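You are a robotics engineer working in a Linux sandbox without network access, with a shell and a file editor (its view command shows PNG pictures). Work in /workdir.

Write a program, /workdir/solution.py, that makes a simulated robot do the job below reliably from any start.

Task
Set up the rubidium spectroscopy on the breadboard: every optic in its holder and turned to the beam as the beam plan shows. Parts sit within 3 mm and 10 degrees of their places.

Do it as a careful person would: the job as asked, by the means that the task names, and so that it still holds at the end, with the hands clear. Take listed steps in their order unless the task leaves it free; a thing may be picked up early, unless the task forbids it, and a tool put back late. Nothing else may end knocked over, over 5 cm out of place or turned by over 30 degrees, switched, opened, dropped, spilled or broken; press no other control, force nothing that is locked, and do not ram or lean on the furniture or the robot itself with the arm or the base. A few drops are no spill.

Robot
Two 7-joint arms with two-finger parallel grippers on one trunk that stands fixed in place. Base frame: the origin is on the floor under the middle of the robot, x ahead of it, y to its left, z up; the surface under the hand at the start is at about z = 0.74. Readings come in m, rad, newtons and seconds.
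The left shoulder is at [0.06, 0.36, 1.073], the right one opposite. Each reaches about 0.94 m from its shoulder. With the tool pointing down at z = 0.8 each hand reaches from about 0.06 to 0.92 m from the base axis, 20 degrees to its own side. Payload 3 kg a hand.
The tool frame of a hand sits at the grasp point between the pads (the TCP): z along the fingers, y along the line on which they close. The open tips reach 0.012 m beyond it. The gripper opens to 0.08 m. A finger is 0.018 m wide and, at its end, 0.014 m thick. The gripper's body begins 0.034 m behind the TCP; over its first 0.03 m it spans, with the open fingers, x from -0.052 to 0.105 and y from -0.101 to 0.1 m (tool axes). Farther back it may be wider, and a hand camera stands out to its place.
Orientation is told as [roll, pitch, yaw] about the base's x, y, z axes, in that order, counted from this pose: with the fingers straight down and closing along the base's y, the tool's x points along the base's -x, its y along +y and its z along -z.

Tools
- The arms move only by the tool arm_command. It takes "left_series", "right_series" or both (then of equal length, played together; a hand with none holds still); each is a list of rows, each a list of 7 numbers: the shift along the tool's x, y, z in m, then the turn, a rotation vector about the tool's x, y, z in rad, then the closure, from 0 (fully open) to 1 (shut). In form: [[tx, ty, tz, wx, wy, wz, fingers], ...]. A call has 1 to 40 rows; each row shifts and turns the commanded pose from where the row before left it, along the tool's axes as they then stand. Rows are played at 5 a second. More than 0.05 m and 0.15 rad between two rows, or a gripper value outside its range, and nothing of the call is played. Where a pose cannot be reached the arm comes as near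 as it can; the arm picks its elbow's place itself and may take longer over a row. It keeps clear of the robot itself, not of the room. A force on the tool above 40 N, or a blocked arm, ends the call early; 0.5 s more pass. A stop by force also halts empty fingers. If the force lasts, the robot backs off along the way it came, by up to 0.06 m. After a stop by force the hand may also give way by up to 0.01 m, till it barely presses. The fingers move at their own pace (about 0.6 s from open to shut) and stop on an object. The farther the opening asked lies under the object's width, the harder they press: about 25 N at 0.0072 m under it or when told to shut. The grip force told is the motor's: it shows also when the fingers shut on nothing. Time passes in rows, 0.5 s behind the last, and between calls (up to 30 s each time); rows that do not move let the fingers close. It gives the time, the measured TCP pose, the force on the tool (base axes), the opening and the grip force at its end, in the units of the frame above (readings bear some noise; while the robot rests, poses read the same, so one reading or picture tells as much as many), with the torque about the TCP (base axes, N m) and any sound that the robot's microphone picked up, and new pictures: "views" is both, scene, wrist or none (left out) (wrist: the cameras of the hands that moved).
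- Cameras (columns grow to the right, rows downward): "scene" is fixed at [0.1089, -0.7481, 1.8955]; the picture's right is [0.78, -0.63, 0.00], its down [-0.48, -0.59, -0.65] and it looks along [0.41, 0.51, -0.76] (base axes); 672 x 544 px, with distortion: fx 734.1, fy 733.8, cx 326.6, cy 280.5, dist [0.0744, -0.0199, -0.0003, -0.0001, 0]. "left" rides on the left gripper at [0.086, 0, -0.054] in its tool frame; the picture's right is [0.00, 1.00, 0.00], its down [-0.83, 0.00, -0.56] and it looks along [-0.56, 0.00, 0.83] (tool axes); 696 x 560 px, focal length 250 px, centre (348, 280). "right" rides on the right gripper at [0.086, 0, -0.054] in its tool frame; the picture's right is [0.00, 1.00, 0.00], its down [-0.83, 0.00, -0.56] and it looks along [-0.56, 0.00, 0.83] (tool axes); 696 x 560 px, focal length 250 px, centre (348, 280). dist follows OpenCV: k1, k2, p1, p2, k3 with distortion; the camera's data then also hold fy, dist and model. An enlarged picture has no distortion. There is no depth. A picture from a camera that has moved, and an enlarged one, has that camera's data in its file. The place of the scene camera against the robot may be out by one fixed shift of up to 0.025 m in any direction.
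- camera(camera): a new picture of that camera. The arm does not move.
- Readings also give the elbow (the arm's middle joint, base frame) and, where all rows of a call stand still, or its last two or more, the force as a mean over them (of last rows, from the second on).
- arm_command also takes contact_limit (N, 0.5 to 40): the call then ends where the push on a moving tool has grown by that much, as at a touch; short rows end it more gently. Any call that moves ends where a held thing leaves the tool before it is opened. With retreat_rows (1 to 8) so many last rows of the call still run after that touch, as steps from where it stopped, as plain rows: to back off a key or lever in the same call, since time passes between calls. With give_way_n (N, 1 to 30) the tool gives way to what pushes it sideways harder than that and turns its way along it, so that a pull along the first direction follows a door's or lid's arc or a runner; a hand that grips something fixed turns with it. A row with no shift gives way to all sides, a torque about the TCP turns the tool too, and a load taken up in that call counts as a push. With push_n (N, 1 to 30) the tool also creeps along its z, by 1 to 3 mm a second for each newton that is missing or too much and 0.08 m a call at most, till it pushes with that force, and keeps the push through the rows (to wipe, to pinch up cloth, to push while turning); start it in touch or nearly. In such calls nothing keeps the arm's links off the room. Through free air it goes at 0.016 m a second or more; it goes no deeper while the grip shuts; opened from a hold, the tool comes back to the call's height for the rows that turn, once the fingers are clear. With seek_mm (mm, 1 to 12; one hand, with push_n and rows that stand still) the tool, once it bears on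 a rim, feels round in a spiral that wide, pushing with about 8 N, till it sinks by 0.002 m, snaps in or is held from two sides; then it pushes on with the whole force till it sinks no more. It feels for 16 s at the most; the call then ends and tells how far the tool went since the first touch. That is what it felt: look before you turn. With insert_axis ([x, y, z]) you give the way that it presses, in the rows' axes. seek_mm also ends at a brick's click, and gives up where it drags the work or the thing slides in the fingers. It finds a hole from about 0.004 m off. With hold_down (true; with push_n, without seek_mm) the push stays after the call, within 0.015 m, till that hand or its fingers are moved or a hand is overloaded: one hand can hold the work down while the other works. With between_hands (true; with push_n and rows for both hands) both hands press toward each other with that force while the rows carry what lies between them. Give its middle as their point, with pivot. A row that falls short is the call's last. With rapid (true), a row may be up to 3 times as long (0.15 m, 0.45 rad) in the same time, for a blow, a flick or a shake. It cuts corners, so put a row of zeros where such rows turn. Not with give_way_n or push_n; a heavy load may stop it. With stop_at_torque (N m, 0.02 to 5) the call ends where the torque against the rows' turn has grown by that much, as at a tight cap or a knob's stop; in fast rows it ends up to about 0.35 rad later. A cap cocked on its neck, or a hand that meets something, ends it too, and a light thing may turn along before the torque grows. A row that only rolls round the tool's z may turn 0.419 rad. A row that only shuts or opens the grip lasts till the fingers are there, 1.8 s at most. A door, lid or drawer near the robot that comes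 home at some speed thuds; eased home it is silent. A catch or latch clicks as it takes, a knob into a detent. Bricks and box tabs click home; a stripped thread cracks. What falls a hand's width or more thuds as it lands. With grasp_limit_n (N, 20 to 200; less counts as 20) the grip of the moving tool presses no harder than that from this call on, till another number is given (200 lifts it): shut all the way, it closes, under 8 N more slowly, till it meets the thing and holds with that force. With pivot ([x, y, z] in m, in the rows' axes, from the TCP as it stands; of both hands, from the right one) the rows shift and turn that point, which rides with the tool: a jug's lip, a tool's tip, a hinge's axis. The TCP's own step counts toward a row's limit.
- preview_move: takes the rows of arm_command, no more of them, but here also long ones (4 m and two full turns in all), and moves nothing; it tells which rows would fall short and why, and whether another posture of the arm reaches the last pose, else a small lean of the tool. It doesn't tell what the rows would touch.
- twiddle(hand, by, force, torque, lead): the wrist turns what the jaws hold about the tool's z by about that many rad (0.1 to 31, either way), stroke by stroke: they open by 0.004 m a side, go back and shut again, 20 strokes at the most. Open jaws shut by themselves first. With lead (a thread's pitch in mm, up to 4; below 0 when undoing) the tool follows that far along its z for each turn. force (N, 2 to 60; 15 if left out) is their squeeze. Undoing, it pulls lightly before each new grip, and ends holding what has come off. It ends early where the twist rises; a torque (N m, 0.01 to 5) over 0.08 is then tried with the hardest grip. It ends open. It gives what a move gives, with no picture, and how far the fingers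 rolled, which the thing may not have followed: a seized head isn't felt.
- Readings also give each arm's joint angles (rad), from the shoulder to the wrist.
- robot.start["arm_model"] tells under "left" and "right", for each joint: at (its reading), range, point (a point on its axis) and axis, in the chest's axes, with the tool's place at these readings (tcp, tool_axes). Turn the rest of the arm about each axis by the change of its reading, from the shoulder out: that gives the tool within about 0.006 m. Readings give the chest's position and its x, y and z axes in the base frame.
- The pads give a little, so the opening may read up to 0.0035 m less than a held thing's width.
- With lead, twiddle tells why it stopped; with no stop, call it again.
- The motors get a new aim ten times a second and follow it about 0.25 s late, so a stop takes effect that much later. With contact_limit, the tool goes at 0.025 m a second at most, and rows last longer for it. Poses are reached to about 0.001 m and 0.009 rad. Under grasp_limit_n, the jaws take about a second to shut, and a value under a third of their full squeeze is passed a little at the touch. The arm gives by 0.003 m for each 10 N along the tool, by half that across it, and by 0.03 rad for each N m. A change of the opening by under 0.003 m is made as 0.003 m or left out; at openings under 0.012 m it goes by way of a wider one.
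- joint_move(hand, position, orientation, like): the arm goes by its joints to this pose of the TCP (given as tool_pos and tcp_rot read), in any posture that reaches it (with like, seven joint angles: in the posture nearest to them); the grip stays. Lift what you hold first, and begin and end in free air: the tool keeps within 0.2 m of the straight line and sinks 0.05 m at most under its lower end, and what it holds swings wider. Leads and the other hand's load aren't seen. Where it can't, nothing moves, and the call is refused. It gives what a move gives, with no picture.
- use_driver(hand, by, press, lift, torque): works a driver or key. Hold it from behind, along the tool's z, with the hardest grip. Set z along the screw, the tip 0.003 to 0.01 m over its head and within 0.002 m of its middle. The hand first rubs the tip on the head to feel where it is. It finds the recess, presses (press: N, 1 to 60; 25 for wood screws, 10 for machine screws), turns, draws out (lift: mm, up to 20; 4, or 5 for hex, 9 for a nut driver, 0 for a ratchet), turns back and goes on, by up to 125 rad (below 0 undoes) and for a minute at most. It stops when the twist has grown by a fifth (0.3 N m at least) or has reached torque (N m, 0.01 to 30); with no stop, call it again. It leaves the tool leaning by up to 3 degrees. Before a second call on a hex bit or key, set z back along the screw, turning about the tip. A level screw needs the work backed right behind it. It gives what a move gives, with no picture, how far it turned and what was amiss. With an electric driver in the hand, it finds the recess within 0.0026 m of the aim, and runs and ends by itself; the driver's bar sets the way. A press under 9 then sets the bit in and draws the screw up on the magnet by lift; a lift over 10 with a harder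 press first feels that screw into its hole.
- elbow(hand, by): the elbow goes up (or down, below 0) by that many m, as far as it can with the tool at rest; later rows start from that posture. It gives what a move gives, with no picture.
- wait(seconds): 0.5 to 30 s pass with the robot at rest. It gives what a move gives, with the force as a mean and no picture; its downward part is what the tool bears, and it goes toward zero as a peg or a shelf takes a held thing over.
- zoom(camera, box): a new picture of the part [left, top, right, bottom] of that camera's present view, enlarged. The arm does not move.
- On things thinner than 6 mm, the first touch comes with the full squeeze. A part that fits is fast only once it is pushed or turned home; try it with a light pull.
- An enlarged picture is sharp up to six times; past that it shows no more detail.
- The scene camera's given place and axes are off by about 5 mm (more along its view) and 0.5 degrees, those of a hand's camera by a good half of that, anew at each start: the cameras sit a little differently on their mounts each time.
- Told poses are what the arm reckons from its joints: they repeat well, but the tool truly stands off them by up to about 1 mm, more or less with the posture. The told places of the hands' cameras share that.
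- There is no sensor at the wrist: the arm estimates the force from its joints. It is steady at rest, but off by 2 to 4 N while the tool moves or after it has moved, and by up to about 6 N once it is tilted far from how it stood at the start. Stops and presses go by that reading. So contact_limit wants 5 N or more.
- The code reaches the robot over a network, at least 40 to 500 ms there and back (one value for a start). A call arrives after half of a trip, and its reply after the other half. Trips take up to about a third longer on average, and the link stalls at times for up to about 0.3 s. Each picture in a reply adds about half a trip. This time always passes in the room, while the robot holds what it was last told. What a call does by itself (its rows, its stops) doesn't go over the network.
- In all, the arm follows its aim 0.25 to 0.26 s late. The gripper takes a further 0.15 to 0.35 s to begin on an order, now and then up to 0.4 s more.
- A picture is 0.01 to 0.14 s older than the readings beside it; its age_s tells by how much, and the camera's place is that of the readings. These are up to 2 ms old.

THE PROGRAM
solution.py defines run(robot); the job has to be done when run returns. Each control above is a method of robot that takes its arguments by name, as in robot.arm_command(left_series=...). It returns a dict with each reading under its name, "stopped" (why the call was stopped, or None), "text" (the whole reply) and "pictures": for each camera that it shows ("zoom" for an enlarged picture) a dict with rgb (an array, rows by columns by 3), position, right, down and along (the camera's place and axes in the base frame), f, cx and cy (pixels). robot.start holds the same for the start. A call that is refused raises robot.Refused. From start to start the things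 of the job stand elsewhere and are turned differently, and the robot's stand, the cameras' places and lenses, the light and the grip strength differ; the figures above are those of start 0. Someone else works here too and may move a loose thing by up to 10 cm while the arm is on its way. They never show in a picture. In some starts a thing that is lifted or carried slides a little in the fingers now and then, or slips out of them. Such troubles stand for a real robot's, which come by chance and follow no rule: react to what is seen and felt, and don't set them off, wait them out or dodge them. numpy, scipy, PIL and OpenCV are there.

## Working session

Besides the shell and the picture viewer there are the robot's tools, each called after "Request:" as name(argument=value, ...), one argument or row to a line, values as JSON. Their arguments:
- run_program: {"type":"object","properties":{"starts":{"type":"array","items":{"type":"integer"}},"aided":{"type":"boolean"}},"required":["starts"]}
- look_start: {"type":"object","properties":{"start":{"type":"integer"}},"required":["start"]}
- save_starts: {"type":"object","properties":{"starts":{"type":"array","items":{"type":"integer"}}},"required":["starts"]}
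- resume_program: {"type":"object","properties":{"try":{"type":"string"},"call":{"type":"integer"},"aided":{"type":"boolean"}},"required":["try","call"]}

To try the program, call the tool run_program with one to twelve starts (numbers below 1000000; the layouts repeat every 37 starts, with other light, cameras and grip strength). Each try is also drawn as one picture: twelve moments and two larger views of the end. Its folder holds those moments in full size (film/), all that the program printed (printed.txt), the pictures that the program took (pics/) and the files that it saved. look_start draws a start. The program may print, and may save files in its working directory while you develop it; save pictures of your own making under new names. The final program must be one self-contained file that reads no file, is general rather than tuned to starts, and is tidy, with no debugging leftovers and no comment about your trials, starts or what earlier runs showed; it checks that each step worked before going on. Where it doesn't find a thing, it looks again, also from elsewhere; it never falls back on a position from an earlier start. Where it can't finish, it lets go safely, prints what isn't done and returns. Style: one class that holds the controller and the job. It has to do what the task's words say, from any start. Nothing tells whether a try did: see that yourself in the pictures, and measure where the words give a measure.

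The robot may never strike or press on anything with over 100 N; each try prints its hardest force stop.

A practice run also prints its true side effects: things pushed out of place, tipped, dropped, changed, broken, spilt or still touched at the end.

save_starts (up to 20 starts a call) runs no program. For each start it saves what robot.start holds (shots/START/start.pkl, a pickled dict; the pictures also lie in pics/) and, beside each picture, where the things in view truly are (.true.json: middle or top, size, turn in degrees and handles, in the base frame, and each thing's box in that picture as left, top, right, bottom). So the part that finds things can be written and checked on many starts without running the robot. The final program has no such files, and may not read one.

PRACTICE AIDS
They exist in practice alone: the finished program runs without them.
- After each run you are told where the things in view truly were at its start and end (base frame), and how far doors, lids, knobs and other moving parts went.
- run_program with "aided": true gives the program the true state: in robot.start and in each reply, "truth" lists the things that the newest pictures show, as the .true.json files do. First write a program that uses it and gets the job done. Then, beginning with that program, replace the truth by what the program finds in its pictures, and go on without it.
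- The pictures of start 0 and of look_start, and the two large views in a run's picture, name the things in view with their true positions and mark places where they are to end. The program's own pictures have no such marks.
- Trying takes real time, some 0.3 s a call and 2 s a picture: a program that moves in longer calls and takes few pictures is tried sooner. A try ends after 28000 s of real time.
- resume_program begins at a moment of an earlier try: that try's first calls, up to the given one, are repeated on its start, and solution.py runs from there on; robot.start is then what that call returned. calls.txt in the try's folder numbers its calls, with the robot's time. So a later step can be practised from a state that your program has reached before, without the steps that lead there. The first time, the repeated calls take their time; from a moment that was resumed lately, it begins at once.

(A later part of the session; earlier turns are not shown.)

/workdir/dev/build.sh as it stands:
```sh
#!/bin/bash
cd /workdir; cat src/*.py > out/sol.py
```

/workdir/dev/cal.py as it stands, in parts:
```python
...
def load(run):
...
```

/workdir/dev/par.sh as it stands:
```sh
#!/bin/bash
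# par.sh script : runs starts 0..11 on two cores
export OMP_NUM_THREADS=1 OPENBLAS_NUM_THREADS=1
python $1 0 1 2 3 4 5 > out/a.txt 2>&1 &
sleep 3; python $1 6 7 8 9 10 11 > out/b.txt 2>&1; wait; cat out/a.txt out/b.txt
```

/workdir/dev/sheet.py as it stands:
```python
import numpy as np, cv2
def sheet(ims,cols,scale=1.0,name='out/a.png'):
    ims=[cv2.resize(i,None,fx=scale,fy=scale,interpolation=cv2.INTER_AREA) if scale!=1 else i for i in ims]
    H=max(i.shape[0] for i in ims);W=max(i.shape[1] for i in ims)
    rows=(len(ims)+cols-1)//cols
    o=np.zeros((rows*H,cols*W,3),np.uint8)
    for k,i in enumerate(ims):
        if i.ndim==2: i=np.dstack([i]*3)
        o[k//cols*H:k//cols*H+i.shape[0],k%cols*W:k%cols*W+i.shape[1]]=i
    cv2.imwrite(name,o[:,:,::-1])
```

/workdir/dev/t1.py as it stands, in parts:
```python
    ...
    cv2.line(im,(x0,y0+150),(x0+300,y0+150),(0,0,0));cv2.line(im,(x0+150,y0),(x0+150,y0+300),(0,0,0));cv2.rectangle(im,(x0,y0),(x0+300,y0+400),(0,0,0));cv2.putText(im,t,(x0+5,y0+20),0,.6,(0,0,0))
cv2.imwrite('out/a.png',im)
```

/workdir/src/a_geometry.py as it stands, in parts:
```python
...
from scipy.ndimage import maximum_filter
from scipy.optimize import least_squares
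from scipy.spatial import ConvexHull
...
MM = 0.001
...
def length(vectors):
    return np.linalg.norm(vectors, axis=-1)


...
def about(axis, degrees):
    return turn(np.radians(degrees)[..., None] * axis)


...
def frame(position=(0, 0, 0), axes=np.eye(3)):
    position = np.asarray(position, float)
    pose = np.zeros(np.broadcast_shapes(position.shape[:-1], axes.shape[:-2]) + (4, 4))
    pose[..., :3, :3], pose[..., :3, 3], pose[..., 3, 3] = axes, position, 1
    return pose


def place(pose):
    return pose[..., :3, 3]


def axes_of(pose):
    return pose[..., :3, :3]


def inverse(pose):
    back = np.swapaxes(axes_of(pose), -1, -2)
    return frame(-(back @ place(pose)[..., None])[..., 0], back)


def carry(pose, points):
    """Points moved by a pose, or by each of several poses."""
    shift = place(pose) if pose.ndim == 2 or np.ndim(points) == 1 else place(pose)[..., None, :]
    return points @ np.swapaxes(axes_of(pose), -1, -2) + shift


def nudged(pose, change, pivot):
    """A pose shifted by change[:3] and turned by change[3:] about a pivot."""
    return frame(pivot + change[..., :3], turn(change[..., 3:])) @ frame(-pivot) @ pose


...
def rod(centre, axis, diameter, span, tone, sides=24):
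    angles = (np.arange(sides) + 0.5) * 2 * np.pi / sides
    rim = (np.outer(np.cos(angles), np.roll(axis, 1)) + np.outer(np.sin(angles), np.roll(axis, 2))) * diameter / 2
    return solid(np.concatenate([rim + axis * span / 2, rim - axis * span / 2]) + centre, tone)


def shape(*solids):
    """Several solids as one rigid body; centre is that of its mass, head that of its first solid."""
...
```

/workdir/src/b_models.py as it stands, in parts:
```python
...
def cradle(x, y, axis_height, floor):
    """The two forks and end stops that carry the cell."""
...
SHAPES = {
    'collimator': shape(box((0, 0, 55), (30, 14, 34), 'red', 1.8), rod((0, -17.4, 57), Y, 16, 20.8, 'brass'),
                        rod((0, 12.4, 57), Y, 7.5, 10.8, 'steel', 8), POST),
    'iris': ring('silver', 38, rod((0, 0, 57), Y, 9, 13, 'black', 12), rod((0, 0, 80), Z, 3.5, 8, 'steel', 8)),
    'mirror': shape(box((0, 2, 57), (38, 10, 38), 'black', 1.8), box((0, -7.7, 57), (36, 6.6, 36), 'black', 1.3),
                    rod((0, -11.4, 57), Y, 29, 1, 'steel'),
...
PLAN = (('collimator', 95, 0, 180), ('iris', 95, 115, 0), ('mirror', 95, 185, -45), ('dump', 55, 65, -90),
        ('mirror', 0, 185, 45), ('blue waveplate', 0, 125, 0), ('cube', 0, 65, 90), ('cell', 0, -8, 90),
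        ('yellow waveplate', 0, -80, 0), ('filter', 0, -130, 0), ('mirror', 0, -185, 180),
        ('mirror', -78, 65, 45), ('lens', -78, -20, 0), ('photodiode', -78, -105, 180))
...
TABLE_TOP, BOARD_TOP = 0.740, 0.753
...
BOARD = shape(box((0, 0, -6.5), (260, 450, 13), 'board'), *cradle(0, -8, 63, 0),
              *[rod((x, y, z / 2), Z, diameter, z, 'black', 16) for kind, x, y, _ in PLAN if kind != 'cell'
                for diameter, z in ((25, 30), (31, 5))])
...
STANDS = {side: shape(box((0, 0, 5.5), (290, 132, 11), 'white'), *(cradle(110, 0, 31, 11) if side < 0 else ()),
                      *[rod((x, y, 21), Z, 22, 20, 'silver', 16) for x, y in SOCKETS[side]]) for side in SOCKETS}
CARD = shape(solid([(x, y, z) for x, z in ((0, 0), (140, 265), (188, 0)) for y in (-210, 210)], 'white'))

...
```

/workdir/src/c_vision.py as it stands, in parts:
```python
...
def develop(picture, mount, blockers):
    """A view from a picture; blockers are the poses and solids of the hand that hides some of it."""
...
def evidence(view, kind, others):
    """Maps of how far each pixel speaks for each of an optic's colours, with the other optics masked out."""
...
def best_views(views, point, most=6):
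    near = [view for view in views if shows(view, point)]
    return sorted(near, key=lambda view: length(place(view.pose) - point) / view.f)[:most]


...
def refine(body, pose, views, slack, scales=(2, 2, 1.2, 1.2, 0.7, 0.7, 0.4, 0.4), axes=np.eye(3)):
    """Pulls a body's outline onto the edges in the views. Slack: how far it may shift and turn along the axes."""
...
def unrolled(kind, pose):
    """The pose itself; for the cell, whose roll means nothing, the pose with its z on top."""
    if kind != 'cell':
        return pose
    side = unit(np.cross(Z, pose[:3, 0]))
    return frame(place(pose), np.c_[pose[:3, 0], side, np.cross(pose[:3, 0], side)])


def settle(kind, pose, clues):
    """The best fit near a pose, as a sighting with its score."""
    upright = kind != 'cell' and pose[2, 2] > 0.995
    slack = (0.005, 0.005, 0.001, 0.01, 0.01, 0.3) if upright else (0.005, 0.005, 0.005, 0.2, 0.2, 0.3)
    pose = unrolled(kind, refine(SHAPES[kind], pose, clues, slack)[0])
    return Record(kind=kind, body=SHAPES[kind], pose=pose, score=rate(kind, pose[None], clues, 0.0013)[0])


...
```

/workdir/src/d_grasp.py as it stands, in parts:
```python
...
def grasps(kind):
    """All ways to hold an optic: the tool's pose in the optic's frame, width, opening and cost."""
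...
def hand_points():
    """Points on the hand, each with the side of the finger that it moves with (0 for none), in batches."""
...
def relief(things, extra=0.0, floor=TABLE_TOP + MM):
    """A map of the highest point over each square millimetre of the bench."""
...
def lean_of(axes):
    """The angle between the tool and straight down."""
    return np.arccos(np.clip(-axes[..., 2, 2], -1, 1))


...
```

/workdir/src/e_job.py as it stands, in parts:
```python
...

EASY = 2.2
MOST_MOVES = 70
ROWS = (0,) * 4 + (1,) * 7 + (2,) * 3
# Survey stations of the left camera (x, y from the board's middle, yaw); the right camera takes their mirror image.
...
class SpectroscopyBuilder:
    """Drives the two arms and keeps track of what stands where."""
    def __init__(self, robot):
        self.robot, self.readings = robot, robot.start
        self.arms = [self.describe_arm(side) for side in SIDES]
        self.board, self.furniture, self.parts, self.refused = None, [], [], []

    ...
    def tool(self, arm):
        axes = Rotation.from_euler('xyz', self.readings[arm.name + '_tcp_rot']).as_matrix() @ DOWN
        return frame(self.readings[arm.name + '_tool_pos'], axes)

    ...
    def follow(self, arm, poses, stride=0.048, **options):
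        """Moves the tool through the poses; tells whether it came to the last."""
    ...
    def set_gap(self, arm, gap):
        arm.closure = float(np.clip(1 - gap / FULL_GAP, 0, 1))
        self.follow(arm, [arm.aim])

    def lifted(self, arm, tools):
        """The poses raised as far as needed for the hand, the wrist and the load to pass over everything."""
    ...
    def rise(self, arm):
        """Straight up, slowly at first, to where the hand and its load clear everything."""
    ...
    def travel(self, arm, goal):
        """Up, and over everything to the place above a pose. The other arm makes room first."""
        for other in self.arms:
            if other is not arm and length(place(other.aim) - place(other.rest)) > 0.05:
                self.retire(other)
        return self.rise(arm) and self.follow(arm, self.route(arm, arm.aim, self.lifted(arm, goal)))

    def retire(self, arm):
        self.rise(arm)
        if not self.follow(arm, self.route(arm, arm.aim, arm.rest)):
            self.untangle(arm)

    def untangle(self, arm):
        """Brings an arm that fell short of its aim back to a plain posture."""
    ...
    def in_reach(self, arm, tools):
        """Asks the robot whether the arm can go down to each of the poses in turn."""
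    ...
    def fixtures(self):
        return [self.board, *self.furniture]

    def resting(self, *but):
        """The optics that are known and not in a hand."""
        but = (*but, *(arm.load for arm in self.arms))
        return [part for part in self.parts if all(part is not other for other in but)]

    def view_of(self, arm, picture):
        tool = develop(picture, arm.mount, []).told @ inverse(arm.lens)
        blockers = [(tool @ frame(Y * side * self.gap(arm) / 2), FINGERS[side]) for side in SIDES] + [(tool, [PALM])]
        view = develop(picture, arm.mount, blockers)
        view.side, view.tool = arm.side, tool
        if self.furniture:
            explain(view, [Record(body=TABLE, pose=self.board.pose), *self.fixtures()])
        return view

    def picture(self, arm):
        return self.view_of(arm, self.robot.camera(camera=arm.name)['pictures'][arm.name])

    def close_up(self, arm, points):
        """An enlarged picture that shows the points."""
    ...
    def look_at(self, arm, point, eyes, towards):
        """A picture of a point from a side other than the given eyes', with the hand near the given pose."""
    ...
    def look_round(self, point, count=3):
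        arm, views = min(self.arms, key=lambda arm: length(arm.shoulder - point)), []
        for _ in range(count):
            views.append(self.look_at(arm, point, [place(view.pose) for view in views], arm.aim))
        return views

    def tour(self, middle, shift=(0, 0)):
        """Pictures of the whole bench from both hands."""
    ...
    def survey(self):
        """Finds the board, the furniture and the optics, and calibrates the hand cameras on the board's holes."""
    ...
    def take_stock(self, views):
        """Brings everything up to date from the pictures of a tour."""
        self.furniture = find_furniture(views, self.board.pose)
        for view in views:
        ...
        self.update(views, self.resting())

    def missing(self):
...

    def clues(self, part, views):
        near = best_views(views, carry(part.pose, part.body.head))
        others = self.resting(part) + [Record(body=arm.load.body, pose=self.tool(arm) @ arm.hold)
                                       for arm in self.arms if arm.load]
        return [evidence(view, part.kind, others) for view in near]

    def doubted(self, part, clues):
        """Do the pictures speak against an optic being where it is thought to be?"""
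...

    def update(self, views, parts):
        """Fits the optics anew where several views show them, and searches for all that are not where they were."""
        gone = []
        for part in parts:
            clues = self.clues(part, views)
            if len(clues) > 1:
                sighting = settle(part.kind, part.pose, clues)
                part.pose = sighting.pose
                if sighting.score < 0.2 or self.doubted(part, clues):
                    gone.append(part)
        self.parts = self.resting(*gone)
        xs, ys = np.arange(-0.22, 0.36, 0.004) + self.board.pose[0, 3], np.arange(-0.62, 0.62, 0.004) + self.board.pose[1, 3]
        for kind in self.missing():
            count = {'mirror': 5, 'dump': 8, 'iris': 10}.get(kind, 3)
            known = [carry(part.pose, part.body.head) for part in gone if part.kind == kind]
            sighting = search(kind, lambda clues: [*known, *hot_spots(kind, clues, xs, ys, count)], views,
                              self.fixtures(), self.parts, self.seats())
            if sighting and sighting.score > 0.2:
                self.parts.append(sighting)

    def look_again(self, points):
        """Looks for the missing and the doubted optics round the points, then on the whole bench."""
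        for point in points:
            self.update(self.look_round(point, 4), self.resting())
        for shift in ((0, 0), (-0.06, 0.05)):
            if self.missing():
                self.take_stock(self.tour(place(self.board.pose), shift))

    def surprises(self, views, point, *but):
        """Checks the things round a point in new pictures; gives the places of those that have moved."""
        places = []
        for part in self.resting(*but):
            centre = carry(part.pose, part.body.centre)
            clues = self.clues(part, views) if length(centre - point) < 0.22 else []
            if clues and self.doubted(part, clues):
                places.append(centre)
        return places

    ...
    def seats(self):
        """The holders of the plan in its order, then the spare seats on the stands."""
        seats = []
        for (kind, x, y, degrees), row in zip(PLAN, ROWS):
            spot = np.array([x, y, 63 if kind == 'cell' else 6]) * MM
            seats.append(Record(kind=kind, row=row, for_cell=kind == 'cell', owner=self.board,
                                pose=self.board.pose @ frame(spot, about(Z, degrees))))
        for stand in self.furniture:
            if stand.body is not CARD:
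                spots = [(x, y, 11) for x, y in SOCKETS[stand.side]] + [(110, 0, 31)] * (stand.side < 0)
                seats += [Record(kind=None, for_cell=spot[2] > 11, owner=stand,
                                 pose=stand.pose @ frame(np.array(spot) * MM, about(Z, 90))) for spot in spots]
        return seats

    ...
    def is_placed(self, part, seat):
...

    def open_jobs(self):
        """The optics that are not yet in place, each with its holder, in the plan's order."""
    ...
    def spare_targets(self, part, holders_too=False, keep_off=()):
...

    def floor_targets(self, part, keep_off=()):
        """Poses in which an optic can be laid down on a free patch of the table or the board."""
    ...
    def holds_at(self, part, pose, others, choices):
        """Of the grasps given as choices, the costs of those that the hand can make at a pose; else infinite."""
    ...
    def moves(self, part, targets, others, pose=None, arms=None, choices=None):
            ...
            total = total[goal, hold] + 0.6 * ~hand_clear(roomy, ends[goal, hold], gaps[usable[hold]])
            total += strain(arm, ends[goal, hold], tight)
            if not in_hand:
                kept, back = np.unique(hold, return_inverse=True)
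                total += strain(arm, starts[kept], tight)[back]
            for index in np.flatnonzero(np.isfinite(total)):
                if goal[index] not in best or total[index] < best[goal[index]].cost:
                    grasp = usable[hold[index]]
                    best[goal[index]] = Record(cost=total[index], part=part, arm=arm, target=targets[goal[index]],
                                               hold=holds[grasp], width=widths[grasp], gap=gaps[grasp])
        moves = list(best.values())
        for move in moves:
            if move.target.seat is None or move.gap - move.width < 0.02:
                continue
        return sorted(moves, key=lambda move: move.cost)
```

```bash
cd /workdir && python - <<'EOF'
import re
p='src/a_geometry.py'; s=open(p).read()
s=s.replace("from scipy.optimize import least_squares","from scipy.optimize import least_squares, linear_sum_assignment")
open(p,'w').write(s)

p='src/b_models.py'; s=open(p).read()
s=s.replace("CARD = shape(","""SEATS = {'holder': shape(rod((0, 0, 9), Z, 25, 30, 'black'), rod((0, 0, -3.5), Z, 31, 5, 'black')),
         'socket': shape(rod((0, 0, 10), Z, 22, 20, 'silver')),
         'cradle': shape(*cradle(0, 0, 0, -63)), 'rest': shape(*cradle(0, 0, 0, -20))}
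CARD = shape(""")
open(p,'w').write(s)

p='src/e_job.py'; s=open(p).read()
s=s.replace("""        moves = list(best.values())
        for move in moves:
            if move.target.seat is None or move.gap - move.width < 0.02:
                continue
        return sorted(moves, key=lambda move: move.cost)
""","""        return sorted(best.values(), key=lambda move: move.cost)
""")
s=s.replace("""        view = develop(picture, arm.mount, blockers)
        view.side, view.tool = arm.side, tool
""","""        view = develop(picture, arm.mount, blockers)
        view.side, view.tool, view.past_hand = arm.side, tool, view.open
        if arm.load:
            view.open = develop(picture, arm.mount, [*blockers, (tool @ arm.hold, arm.load.body.solids)]).open
""")
s=s.replace("""        near = best_views(views, carry(part.pose, part.body.head))
        others = self.resting(part) + [Record(body=arm.load.body, pose=self.tool(arm) @ arm.hold)
                                       for arm in self.arms if arm.load]
        return [evidence(view, part.kind, others) for view in near]
""","""        near = best_views(views, carry(part.pose, part.body.head))
        return [evidence(view, part.kind, self.resting(part)) for view in near]
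""")
s=s.replace("""        self.parts = self.resting(*gone)
""","""        self.forget(*gone)
""")
s=s.replace("""                              self.fixtures(), self.parts, self.seats())""","""                              self.fixtures(), self.resting(), self.seats())""")
s=s.replace("""    def view_of(self, arm, picture):""","""    def forget(self, *parts):
        self.parts = [part for part in self.parts if all(part is not other for other in parts)]

    def view_of(self, arm, picture):""")
s=s.replace("""        arm, views = min(self.arms, key=lambda arm: length(arm.shoulder - point)), []
""","""        arm, views = min(self.arms, key=lambda arm: length(arm.shoulder - point) - 9 * bool(arm.load)), []
""")
s=s.replace("""        for shift in ((0, 0), (-0.06, 0.05)):
            if self.missing():
                self.take_stock(self.tour(place(self.board.pose), shift))
""","""        for shift in ((0, 0), (-0.06, 0.05)):
            if self.missing() and not any(arm.load for arm in self.arms):
                self.take_stock(self.tour(place(self.board.pose), shift))
        self.vouched = self.resting()
""")
s=s.replace("self.board, self.furniture, self.parts, self.refused = None, [], [], []","self.board, self.furniture, self.parts, self.vouched, self.refused = None, [], [], [], []")
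s=s.replace("for part in self.resting(*but):\n            centre","for part in self.resting(*but, *self.vouched):\n            centre")
s=s.replace("""                    best[goal[index]] = Record(cost=total[index], part=part, arm=arm, target=targets[goal[index]],
""","""                    best[goal[index]] = Record(cost=total[index], part=part, arm=arm, target=targets[goal[index]],
""")
open(p,'w').write(s)
EOF
cat > src/f_steps.py <<'EOF'

    def was_refused(self, arm, tools):
        """Which poses are close to one at which the arm has failed."""
        near = np.zeros(tools.shape[:-2], bool)
        for side, pose in self.refused:
            if side == arm.side:
                alike = (axes_of(tools) * axes_of(pose)).sum((-1, -2)) > 2.95
                near |= alike & (length(place(tools) - place(pose)) < 0.012)
        return near

    def directly(self, part, targets, limit, others=None, pose=None):
        """The best single move of an optic to one of the targets, if it costs no more than the limit."""
        moves = self.moves(part, targets, self.resting(part) if others is None else others, pose)
        return moves[0] if moves and moves[0].cost <= limit else None

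    def by_relay(self, part, targets, limit, others):
        """The first of two moves, with a new grip in a spare seat between them."""
        spare = self.spare_targets(part, holders_too=True)
        second = {id(move.target): move.cost for move in self.moves(part, spare, others, targets[0].pose)}
        first = self.moves(part, [target for target in spare if second.get(id(target), np.inf) <= limit], others)
        return min((move for move in first if move.cost <= limit), default=None,
                   key=lambda move: move.cost + second[id(move.target)] + 0.5 * bool(move.target.seat.kind))

    def by_laying_down(self, part, targets, limit, others):
        """A move that lays an optic where it can be taken better."""
        onward, tried = targets + self.spare_targets(part)[::3], set()
        for move in self.moves(part, self.floor_targets(part), others):
            if move.cost <= limit and move.target.way not in tried and len(tried) < 14:
                tried.add(move.target.way)
                if self.directly(part, onward, limit, others, move.target.pose):
                    return move
        return None

    def in_the_way(self, part, targets, limit, means):
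        """The fewest loose optics that have to go before the means can bring an optic towards the targets."""
        spots = [carry(part.pose, part.body.centre), place(targets[0].pose)]
        fixed = [other for other in self.resting(part) if any(self.is_placed(other, seat) for seat in self.seats())]
        apart = {id(other): min(length((carry(other.pose, other.body.head) - spot)[:2]) for spot in spots)
                 for other in self.resting(part)}
        blockers = sorted((other for other in self.resting(part, *fixed) if apart[id(other)] < 0.2),
                          key=lambda other: -apart[id(other)])
        if not (blockers and means(part, targets, limit, self.resting(part, *blockers))):
            return []
        for other in list(blockers):
            fewer = [blocker for blocker in blockers if blocker is not other]
            if fewer and means(part, targets, limit, self.resting(part, *fewer)):
                blockers = fewer
        return blockers[::-1]

    def towards(self, part, targets, limit, means, depth=2):
        """A move that brings an optic towards the targets, or that clears its way."""
        move = means(part, targets, limit, self.resting(part))
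        if move or not depth:
            return move
        keep_off = [place(part.pose), place(targets[0].pose)]
        for blocker in self.in_the_way(part, targets, limit, means):
            spare = self.spare_targets(blocker, keep_off=keep_off) + self.floor_targets(blocker, keep_off) * (
                blocker.kind == 'cell' or limit > EASY)
            move = spare and blocker.moved < MOVES_EACH and self.towards(blocker, spare, limit, self.directly, depth - 1)
            if move:
                return move
        return None

    def next_move(self):
        """The next thing to do: the leaflet's rows in their order, and the easy moves first."""
        jobs = [(part, seat) for part, seat in self.open_jobs() if part.moved < MOVES_EACH]
        ways = ((self.directly, 0), (self.directly, 2), (self.by_relay, 2), (self.by_laying_down, 1))
        for row in sorted({seat.row for _, seat in jobs}):
            for limit, (means, depth), (part, seat) in product((EASY, HARD), ways, jobs):
                move = seat.row == row and self.towards(part, self.targets(part.kind, seat), limit, means, depth)
                if move:
                    return move
        return None

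    # ------------------------------------------------------------ taking and putting

    def creep(self, arm, *poses):
        """Moves slowly and stops at a touch."""
        return self.follow(arm, poses, contact_limit=8)

    def still_as_known(self, views, point, *but):
        """Are the things round a point where they were? If not, they are found again."""
        places = self.surprises(views, point, *but)
        if places:
            self.look_again(places[:2])
        return not places

    def remeasure(self, move, views):
        """Fits the optic in close views and gives the move adjusted to that, or None."""
        part = move.part
        clues = self.clues(part, views)
        sighting = settle(part.kind, part.pose, clues)
        part.pose = sighting.pose
        newest = self.clues(part, views[-1:])
        if sighting.score < 0.1 or (newest and self.doubted(part, newest)):
            self.look_again([carry(part.pose, part.body.centre)])
            return None
        same = move.hold[None], np.array([move.width]), np.array([move.gap]), np.zeros(1)
        for choices in (same, None):
            for option in self.moves(part, [move.target], self.resting(part), arms=[move.arm], choices=choices):
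                return option
        return None

    def inspect(self, move):
        """Looks at an optic from the side and from right over it; gives the move, with the hand over it, or None."""
        arm, part = move.arm, move.part
        self.set_gap(arm, FULL_GAP)
        centre, grasp = carry(part.pose, part.body.centre), part.pose @ move.hold
        eyes, views = [place(self.lifted(arm, grasp) @ CAMERA)], []
        for _ in range(1 if part.pose[2, 2] > 0.99 else 2):
            views.append(self.look_at(arm, centre, eyes, grasp))
            eyes.append(place(views[-1].pose))
        move = self.still_as_known(views, centre, part) and self.remeasure(move, views)
        for _ in range(3):
            if not move:
                break
            grasp, goal = part.pose @ move.hold, move.target.pose @ move.hold
            if not self.in_reach(arm, [grasp, goal]):
                self.refused.append((arm.side, goal if self.in_reach(arm, [grasp]) else grasp))
                break
            tips = carry(grasp, np.array([(x, y, 0.012) for x in (-0.01, 0.01) for y in (-0.055, 0.055)]))
            clearance = carry(part.pose, part.body.corners)[:, 2].max() + 0.012 - tips[:, 2].min()
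            if not (self.travel(arm, grasp) and self.set_gap(arm, move.gap)):
                self.refused.append((arm.side, grasp))
                self.untangle(arm)
                break
            if not self.creep(arm, frame(Z * clearance) @ grasp):
                self.look_again([centre])
                break
            views.append(self.picture(arm))
            planned, move = move, self.still_as_known(views[-1:], centre, part) and self.remeasure(move, views)
            if move and np.array_equal(move.hold, planned.hold) and move.gap == planned.gap:
                return move
        return None

    def grip(self, move):
        """Goes down round the optic and shuts the fingers; tells whether they hold it."""
        arm, part = move.arm, move.part
        grasp = part.pose @ move.hold
        self.vouched = []
        if self.creep(arm, frame(Z * (arm.aim[2, 3] - grasp[2, 3])) @ grasp, grasp):
            off = place(inverse(self.tool(arm)) @ grasp) * (1, 0, 1)
            self.set_gap(arm, 0)
            if -0.004 < self.gap(arm) - move.width < 0.0025:
                arm.load, arm.hold = part, frame(off) @ inverse(move.hold)
                return True
            self.set_gap(arm, max(move.gap, self.gap(arm) + 0.008))
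        part.misses += 1
        if part.misses > 1:
            self.refused.append((arm.side, grasp))
        self.look_again([carry(part.pose, part.body.centre)])
        return False

    def holding(self, arm, width):
        return self.gap(arm) > width / 2

    def measure_load(self, arm, view):
        """Fits the optic in the fingers, where it may have slid or swung."""
        body, pose, axes = arm.load.body, view.tool @ arm.hold, axes_of(view.tool)
        view = Record(**{**vars(view), 'open': view.past_hand})
        fits = [refine(body, pose, [view], (0.002, 0.0005, 0.001, 0.02, 0.06, 0.03), axes=axes)]
        for x, z, swung in product((-0.005, 0, 0.005), (0, 0.005, 0.01), (-0.2, 0, 0.2)):
            start = nudged(pose, np.r_[axes @ (x, 0, z), axes[:, 1] * swung], carry(arm.aim, np.zeros(3)))
            fitted, support = refine(body, start, [view], (0.004, 0.0005, 0.004, 0.02, 0.2, 0.03), axes=axes)
            fits.append((fitted, support - 0.04))
        arm.hold = inverse(view.tool) @ max(fits, key=lambda fit: fit[1])[0]

    def sight_seat(self, arm, target):
        """The target's pose as an enlarged picture of the load over its seat shows it."""
        seat, body = target.seat, SEATS[target.seat.style]
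        pose = seat.pose @ frame(axes=about(Z, 90))
        rim = carry(pose, body.corners[body.corners[:, 2] > -0.03])
        view = self.close_up(arm, np.r_[rim, carry(arm.aim @ arm.hold, arm.load.body.corners)])
        self.measure_load(arm, view)
        slack = 0.0015 if seat.kind else 0.003
        fitted, support = refine(body, pose, [view], (slack, slack, 0.0002, 0.001, 0.001, 0.01))
        return fitted @ inverse(pose) @ target.pose if support > 0.3 else target.pose

    def lower(self, arm, target):
        """Lowers the load into a seat or onto a top; tells whether it got all the way."""
        if target.seat is None:
            goal = target.pose @ inverse(arm.hold)
            self.creep(arm, self.lifted(arm, goal), frame(-Z * MM) @ goal)
            return abs(self.tool(arm)[2, 3] - goal[2, 3]) < 0.004
        hover = frame(Z * (0.022 if target.seat.for_cell else 0.034))
        goal = target.pose @ inverse(arm.hold)
        if not self.creep(arm, self.lifted(arm, goal), hover @ goal):
            return False
        for attempt in range(4):
            goal = self.sight_seat(arm, target) @ inverse(arm.hold)
            self.creep(arm, hover @ goal, frame(-Z * 0.0025) @ goal)
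            short = self.tool(arm)[2, 3] - goal[2, 3]
            if short < 0.0025:
                return True
            if attempt and not target.seat.for_cell and self.feel_way_in(arm, goal):
                return True
            self.follow(arm, [frame(Z * (place(hover @ goal) - place(arm.aim))) @ arm.aim], 0.01)
        return False

    def feel_way_in(self, arm, goal):
        """Lets a post that stands on a holder's rim feel its way into the bore."""
        down = [float(v) for v in -arm.aim[2, :3]]
        self.follow(arm, [arm.aim] * 2, push_n=10, seek_mm=5, insert_axis=down)
        arm.aim = self.tool(arm)
        if arm.aim[2, 3] - goal[2, 3] < 0.02:
            self.creep(arm, frame(Z * (goal[2, 3] - 0.0025 - arm.aim[2, 3])) @ arm.aim)
        return self.tool(arm)[2, 3] - goal[2, 3] < 0.0025

    def release(self, arm, gap, pose):
        """Opens the fingers, rises and looks at what was put down."""
        part, arm.load = arm.load, None
        part.pose, self.vouched = unrolled(part.kind, pose), []
        self.set_gap(arm, gap)
        self.rise(arm)
        self.set_gap(arm, FULL_GAP)
        clues = self.clues(part, [self.picture(arm)])
        sighting = settle(part.kind, part.pose, clues)
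        if sighting.score < 0.1 or length(carry(sighting.pose, part.body.corners) - carry(part.pose, part.body.corners)).max() > 0.003:
            self.look_again([place(part.pose)])

    def in_hand_move(self, move, targets):
        arm = move.arm
        held = inverse(arm.hold)[None], np.array([move.width]), np.array([move.gap]), np.zeros(1)
        for gap in (move.gap, move.width + 0.005):
            for option in self.moves(move.part, targets, self.resting(), arms=[arm], choices=(*held[:2], np.array([gap]), held[3])):
                return option
        return None

    def deliver(self, move):
        """Carries the optic to its target and puts it there; if that fails, to a spare seat or back."""
        arm, part, width = move.arm, move.part, self.gap(move.arm)
        failed = []
        for _ in range(6):
            arrived = self.travel(arm, move.target.pose @ inverse(arm.hold))
            if not self.holding(arm, width):
                break
            view = self.picture(arm)
            self.measure_load(arm, view)
            self.still_as_known([view], place(move.target.pose))
            chosen = move.target.seat
            option = None
            for targets in ([move.target], self.spare_targets(part, True), self.floor_targets(part)):
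                option = option or self.in_hand_move(move, [t for t in targets if t.seat is None or not any(
                    length(place(t.pose) - spot) < 0.005 for spot in failed)])
            if option is None:
                break
            if option.target is move.target and arrived and length(place(view.tool) - place(arm.aim)) < 0.004:
                if self.lower(arm, move.target):
                    return self.release(arm, option.gap, move.target.pose)
                failed.append(place(move.target.pose))
                self.vouched = []
            elif option.target is move.target and not arrived:
                self.refused.append((arm.side, move.target.pose @ inverse(arm.hold)))
            move = option
        spot = place(arm.aim)
        self.let_go(arm)
        self.look_again([np.r_[spot[:2], BOARD_TOP]])

    def let_go(self, arm):
        """Sets down whatever the hand holds, right where it is, and opens the fingers."""
        if arm.load and self.gap(arm) > 0.005:
            self.creep(arm, frame(Z * (TABLE_TOP - arm.aim[2, 3])) @ arm.aim)
        if arm.load:
            self.forget(arm.load)
            self.set_gap(arm, self.gap(arm) + 0.015)
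            arm.load = None
        self.rise(arm)

    # ------------------------------------------------------------ the whole job

    def check_board(self):
        """Looks at the finished set-up from both sides."""
        views = []
        for x, y in ((0.05, 0.15), (0.05, 0.03), (-0.04, 0.03), (-0.03, -0.14)):
            views += self.look_round(carry(self.board.pose, np.array([x, y, 0.06])), 2)
        self.update(views, self.resting())

    def build(self):
        self.survey()
        checked = False
        for _ in range(MOST_MOVES):
            move = self.next_move()
            if move:
                checked = False
                move = self.inspect(move)
                if move and self.grip(move):
                    move.part.moved += 1
                    self.deliver(move)
            elif checked:
                break
            else:
                self.check_board()
                self.look_again([])
                checked = True

    def run(self):
        try:
            self.build()
        except (self.robot.Refused, RuntimeError) as trouble:
            print('Stopped early:', trouble)
        for arm in self.arms:
            self.let_go(arm)
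            self.retire(arm)
        left = [seat.kind for seat in self.seats() if seat.kind and not any(
            self.is_placed(part, seat) for part in self.parts)] if self.board else [kind for kind, *_ in PLAN]
        print('Not in place: ' + ', '.join(left) if left else 'All optics are in place.')


def run(robot):
    SpectroscopyBuilder(robot).run()
EOF
python - <<'EOF'
p='/workdir/src/e_job.py'; s=open(p).read()
s=s.replace("EASY = 2.2\nMOST_MOVES = 70\n","EASY, HARD = 2.2, 20\nMOST_MOVES, MOVES_EACH = 80, 7\n")
s=s.replace("""        self.follow(arm, [arm.aim])

    def lifted""","""        return self.follow(arm, [arm.aim])

    def lifted""")
s=s.replace("""for_cell=kind == 'cell', owner=self.board,
""","""for_cell=kind == 'cell', style='cradle' if kind == 'cell' else 'holder',
""")
s=s.replace("""for_cell=spot[2] > 11, owner=stand,
""","""for_cell=spot[2] > 11, style='rest' if spot[2] > 11 else 'socket',
""")
s=s.replace("""                self.parts.append(sighting)
""","""                sighting.moved = sighting.misses = 0
                self.parts.append(sighting)
""")
open(p,'w').write(s)
EOF
cat > dev/t8.py <<'EOF'
# offline planner test: plays the plan out with perfect moves
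from off import *
class Fake:
    class Refused(Exception): pass
def builder(s):
    r=Fake(); r.start=pickle.load(open(f'/workdir/shots/{s}/start.pkl','rb'))
    b=SpectroscopyBuilder(r); B,mounts,F=pickle.load(open(f'/workdir/out/f{s}.pkl','rb'))
    b.board=Record(body=BOARD,pose=B); b.furniture=[Record(body=CARD if c else STANDS[sd],pose=P,side=sd) for sd,c,P in F]
    b.parts=[Record(kind=k,body=SHAPES[k],pose=P,moved=0,misses=0) for k,P in pickle.load(open(f'/workdir/out/p{s}.pkl','rb'))]
    return b
def tell(m):
    seat=m.target.seat; g=m.part.pose@m.hold; e=m.target.pose@m.hold
    to='floor' if seat is None else ('HOME' if seat.kind==m.part.kind else seat.style)
    return f"{m.part.kind[:4]}>{to}:{m.arm.name[0]}{m.cost:.1f}"+(f"(w{m.width*1e3:.0f} l{np.degrees(lean_of(axes_of(g))):.0f}/{np.degrees(lean_of(axes_of(e))):.0f})" if m.cost>0.9 else '')
if __name__=='__main__':
  for s in map(int,sys.argv[1:]):
    b=builder(s); t0=time.time(); o=[]; worst=0
    for k in range(40):
        t1=time.time(); m=b.next_move(); worst=max(worst,time.time()-t1)
        if not m: break
        o.append(tell(m)); m.part.pose=unrolled(m.part.kind,m.target.pose); m.part.moved+=1
    print(s,len(o),'left',[p.kind for p,_ in b.open_jobs()],' '.join(o),f't{time.time()-t0:.0f} worst{worst:.0f}',flush=True)
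EOF
export OMP_NUM_THREADS=1 OPENBLAS_NUM_THREADS=1; timeout 550 python dev/t8.py 1
```

```text
1 15 left [] coll>HOME:r0.3 mirr>HOME:l0.0 iris>HOME:l0.0 dump>HOME:r0.0 mirr>HOME:l0.0 blue>HOME:l0.0 cube>HOME:l1.0(w20 l0/0) cell>HOME:r1.4(w25 l30/30) yell>HOME:r0.0 mirr>HOME:r0.0 mirr>socket:r0.4 filt>HOME:r0.0 mirr>HOME:r0.0 lens>HOME:r0.0 phot>HOME:l1.0(w32 l0/0) t39 worst19
```

```bash
cd /workdir
timeout 570 dev/par.sh dev/t8.py
```

```text
(no output)
```

```bash
cd /workdir && cat out/a.txt out/b.txt; ps aux | grep t8 | head
```

```text
0 14 left ['mirror'] coll>HOME:r0.0 iris>HOME:l0.0 dump>HOME:l0.0 mirr>HOME:l3.0(w18 l0/0) mirr>HOME:l0.0 blue>HOME:l0.1 cube>HOME:l1.0(w20 l0/0) yell>HOME:r0.0 filt>HOME:r0.0 cell>floor:r1.6(w25 l15/15) cell>HOME:r0.0 mirr>HOME:l0.0 lens>HOME:r0.0 phot>HOME:r0.2 t344 worst91
1 15 left [] coll>HOME:r0.3 mirr>HOME:l0.0 iris>HOME:l0.0 dump>HOME:r0.0 mirr>HOME:l0.0 blue>HOME:l0.0 cube>HOME:l1.0(w20 l0/0) cell>HOME:r1.4(w25 l30/30) yell>HOME:r0.0 mirr>HOME:r0.0 mirr>socket:r0.4 filt>HOME:r0.0 mirr>HOME:r0.0 lens>HOME:r0.0 phot>HOME:l1.0(w32 l0/0) t37 worst14
6 11 left ['cell', 'lens', 'photodiode'] coll>HOME:l1.5(w30 l0/0) iris>HOME:l0.0 mirr>HOME:l0.0 dump>HOME:l0.0 mirr>HOME:l0.0 blue>HOME:l0.1 cube>HOME:l1.0(w20 l0/0) yell>HOME:r0.0 filt>HOME:l0.0 mirr>HOME:l0.0 mirr>HOME:r0.0 t225 worst190
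agent     2530  0.0  0.0   4320  2604 ?        S    08:07   0:00 grep t8
```

```bash
cd /workdir && cat > dev/t9.py <<'EOF'
from t8 import *
def topmap(b,marks=()):
    h=relief([*b.fixtures(),*b.resting()]); c=place(b.board.pose)
    x0,y0=((c[:2]-MAP_CORNER)/MM).astype(int); sub=h[x0-230:x0+300,max(y0-620,0):y0+620]
    im=cv2.applyColorMap(np.clip((sub-0.74)/0.11*255,0,255).astype(np.uint8),cv2.COLORMAP_TURBO)[::-1,::-1].copy()
    for p in b.parts:
        q=((carry(p.pose,p.body.head)[:2]-c[:2])/MM).astype(int); cv2.putText(im,p.kind[:4],(620-q[1]-15,300-q[0]-25),0,.45,(255,255,255),1,cv2.LINE_AA)
    cv2.putText(im,'%.3f %.3f'%tuple(c[:2]),(5,15),0,.5,(255,255,255))
    return im
if __name__=='__main__':
    cv2.imwrite('out/a.png',np.vstack([topmap(builder(int(s))) for s in sys.argv[1:]]))
EOF
python dev/t9.py 0 6 2
```

```text
(no output)
```

View /workdir/out/a.png

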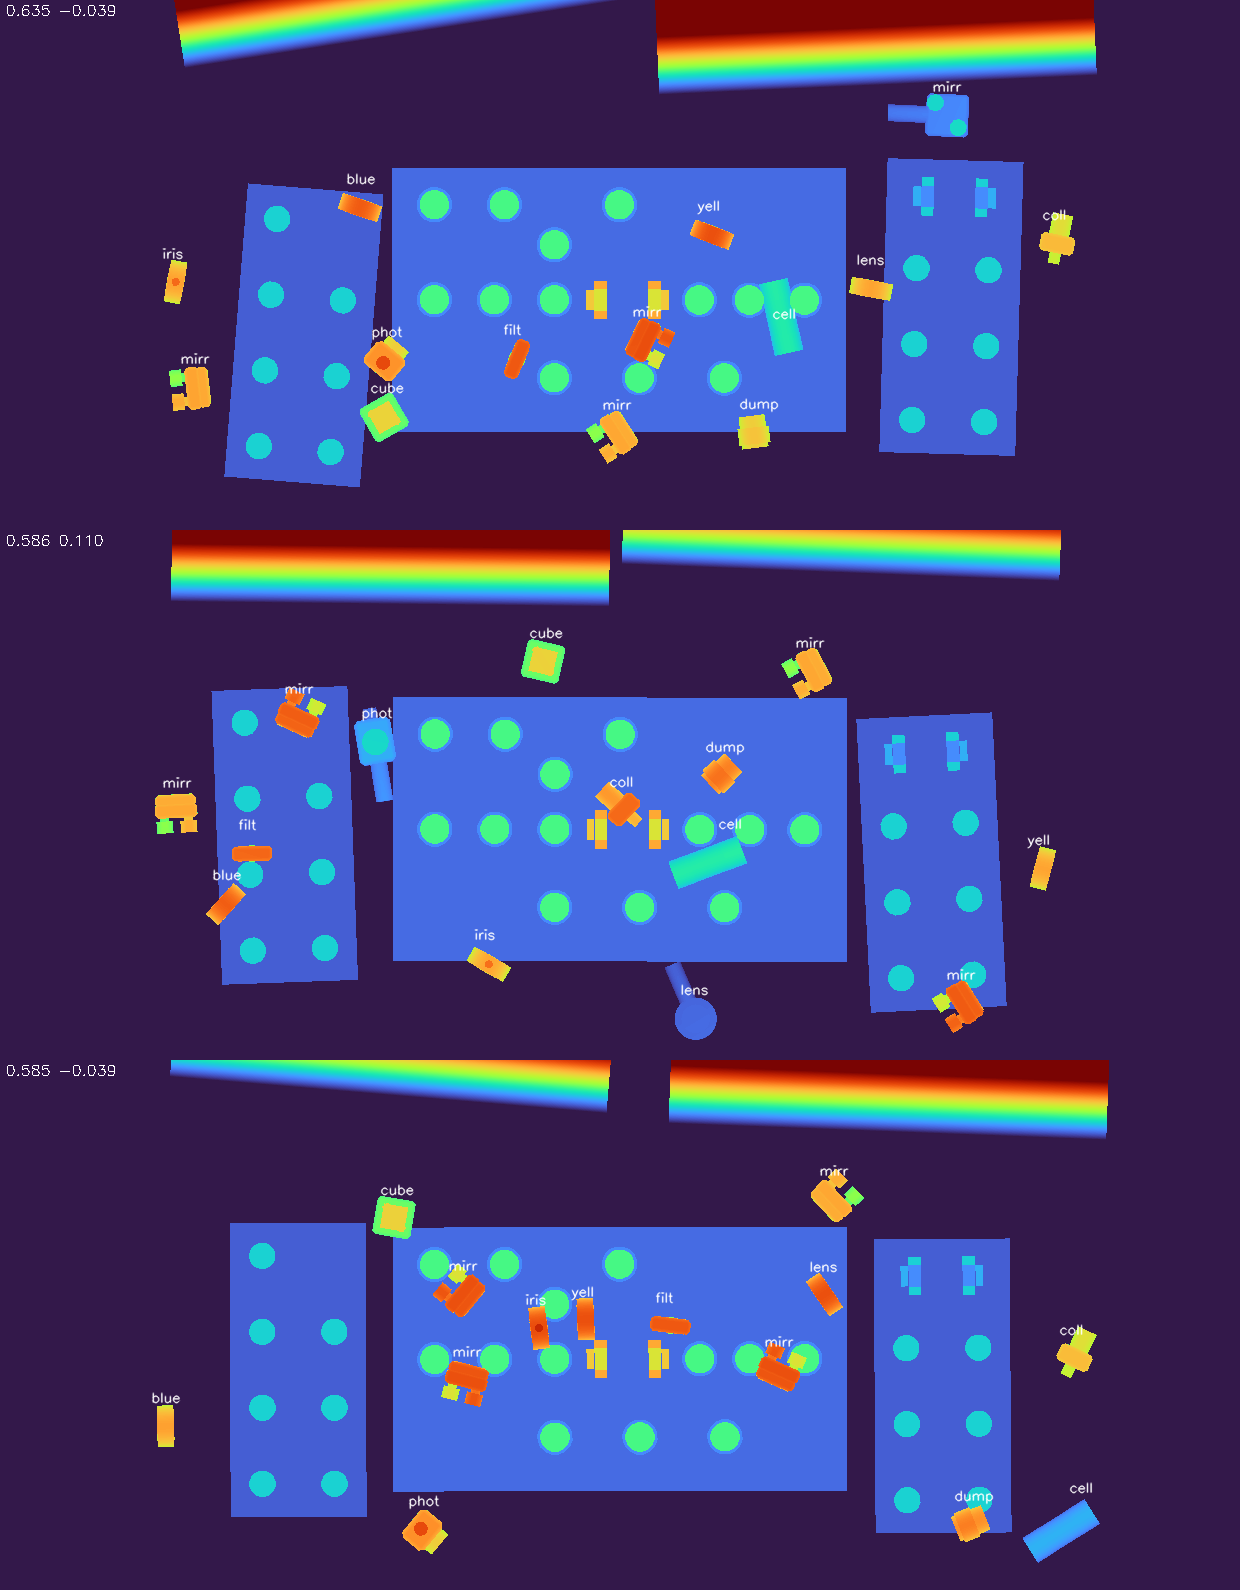

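```bash
cd /workdir && cat > dev/t10.py <<'EOF'
from t9 import *
import cProfile,pstats
b=builder(0)
print({k:len(grasps(k)[0]) for k in SHAPES},[len(h) for h in hand_points()])
def show(part,targets,others):
    t=time.time(); ch=grasps(part.kind); c=b.holds_at(part,part.pose,others,ch); ok=np.isfinite(c)
    print(part.kind,'source grasps',ok.sum(),{w:round(c[ok&(ch[1]==w)].min(),2) for w in set(ch[1][ok])},'t',round(time.time()-t,2))
    t=time.time(); ms=b.moves(part,targets,others); print('  moves',len(ms),[tell(m) for m in ms[:3]],round(time.time()-t,2))
cube=[p for p in b.parts if p.kind=='cube'][0]; seat=b.seats()[6]
show(cube,b.targets('cube',seat),[])
m=[p for p in b.parts if p.kind=='mirror' and p.pose[2,2]<.5][0]
pr=cProfile.Profile(); pr.enable()
show(m,b.spare_targets(m),[]); show(m,b.floor_targets(m),[]); show(cube,b.spare_targets(cube),b.resting(cube))
pr.disable(); pstats.Stats(pr).sort_stats('cumtime').print_stats(14)
b=builder(6)
for k in('lens','photodiode','cell'):
    m=[p for p in b.parts if p.kind==k][0]; show(m,b.spare_targets(m),[]); show(m,b.floor_targets(m),[])
EOF
export OMP_NUM_THREADS=1 OPENBLAS_NUM_THREADS=1; python dev/t10.py 2>&1 | cut -c1-220
```

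```text
{'collimator': 23184, 'iris': 22176, 'mirror': 15120, 'dump': 22176, 'blue waveplate': 22176, 'yellow waveplate': 22176, 'lens': 22176, 'cube': 16128, 'cell': 45696, 'filter': 14112, 'photodiode': 14112} [60, 140, 400, 8
cube source grasps 1143 {np.float64(0.034): np.float64(0.0), np.float64(0.02): np.float64(1.0)} t 1.14
  moves 2 ['cube>HOME:l0.0', 'cube>HOME:l0.0'] 3.23
mirror source grasps 0 {} t 0.03
  moves 0 [] 0.03
mirror source grasps 0 {} t 0.03
  moves 0 [] 0.03
cube source grasps 682 {np.float64(0.034): np.float64(0.0), np.float64(0.02): np.float64(1.0)} t 0.59
  moves 232 ['cube>socket:r0.0', 'cube>socket:r0.0', 'cube>socket:r0.0'] 12.56
         108466 function calls in 13.460 seconds

   Ordered by: cumulative time
   List reduced from 222 to 14 due to restriction <14>

   ncalls  tottime  percall  cumtime  percall filename:lineno(function)
        3    0.003    0.001   13.274    4.425 /workdir/dev/t10.py:5(show)
        3    0.028    0.009   12.621    4.207 /workdir/out/sol.py:1261(moves)
       24    2.355    0.098   10.354    0.431 /workdir/out/sol.py:810(hand_clear)
      348    4.281    0.012    6.181    0.018 /workdir/out/sol.py:804(above)
        4    0.536    0.134    2.729    0.682 /workdir/out/sol.py:857(strain)
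      945    2.450    0.003    2.461    0.003 /workdir/out/sol.py:74(carry)
      832    0.004    0.000    1.348    0.002 {method 'clip' of 'numpy.ndarray' objects}
        6    0.015    0.002    1.272    0.212 /workdir/out/sol.py:1245(holds_at)
       56    0.143    0.003    0.681    0.012 /workdir/out/sol.py:38(turn_of)
     1318    0.573    0.000    0.573    0.000 {method 'astype' of 'numpy.ndarray' objects}
       60    0.261    0.004    0.514    0.009 /workdir/out/sol.py:847(chain)


lens source grasps 187 {np.float64(0.0375): np.float64(0.35), np.float64(0.0126): np.float64(2.85)} t 0.24
  moves 0 [] 0.21
lens source grasps 187 {np.float64(0.0375): np.float64(0.35), np.float64(0.0126): np.float64(2.85)} t 0.19
  moves 142 ['lens>floor:l0.4', 'lens>floor:l0.4', 'lens>floor:l0.4'] 5.74
photodiode source grasps 0 {} t 0.03
  moves 0 [] 0.03
photodiode source grasps 0 {} t 0.03
  moves 0 [] 0.03
cell source grasps 0 {} t 0.09
  moves 0 [] 0.08
cell source grasps 0 {} t 0.09
  moves 0 [] 0.08
```

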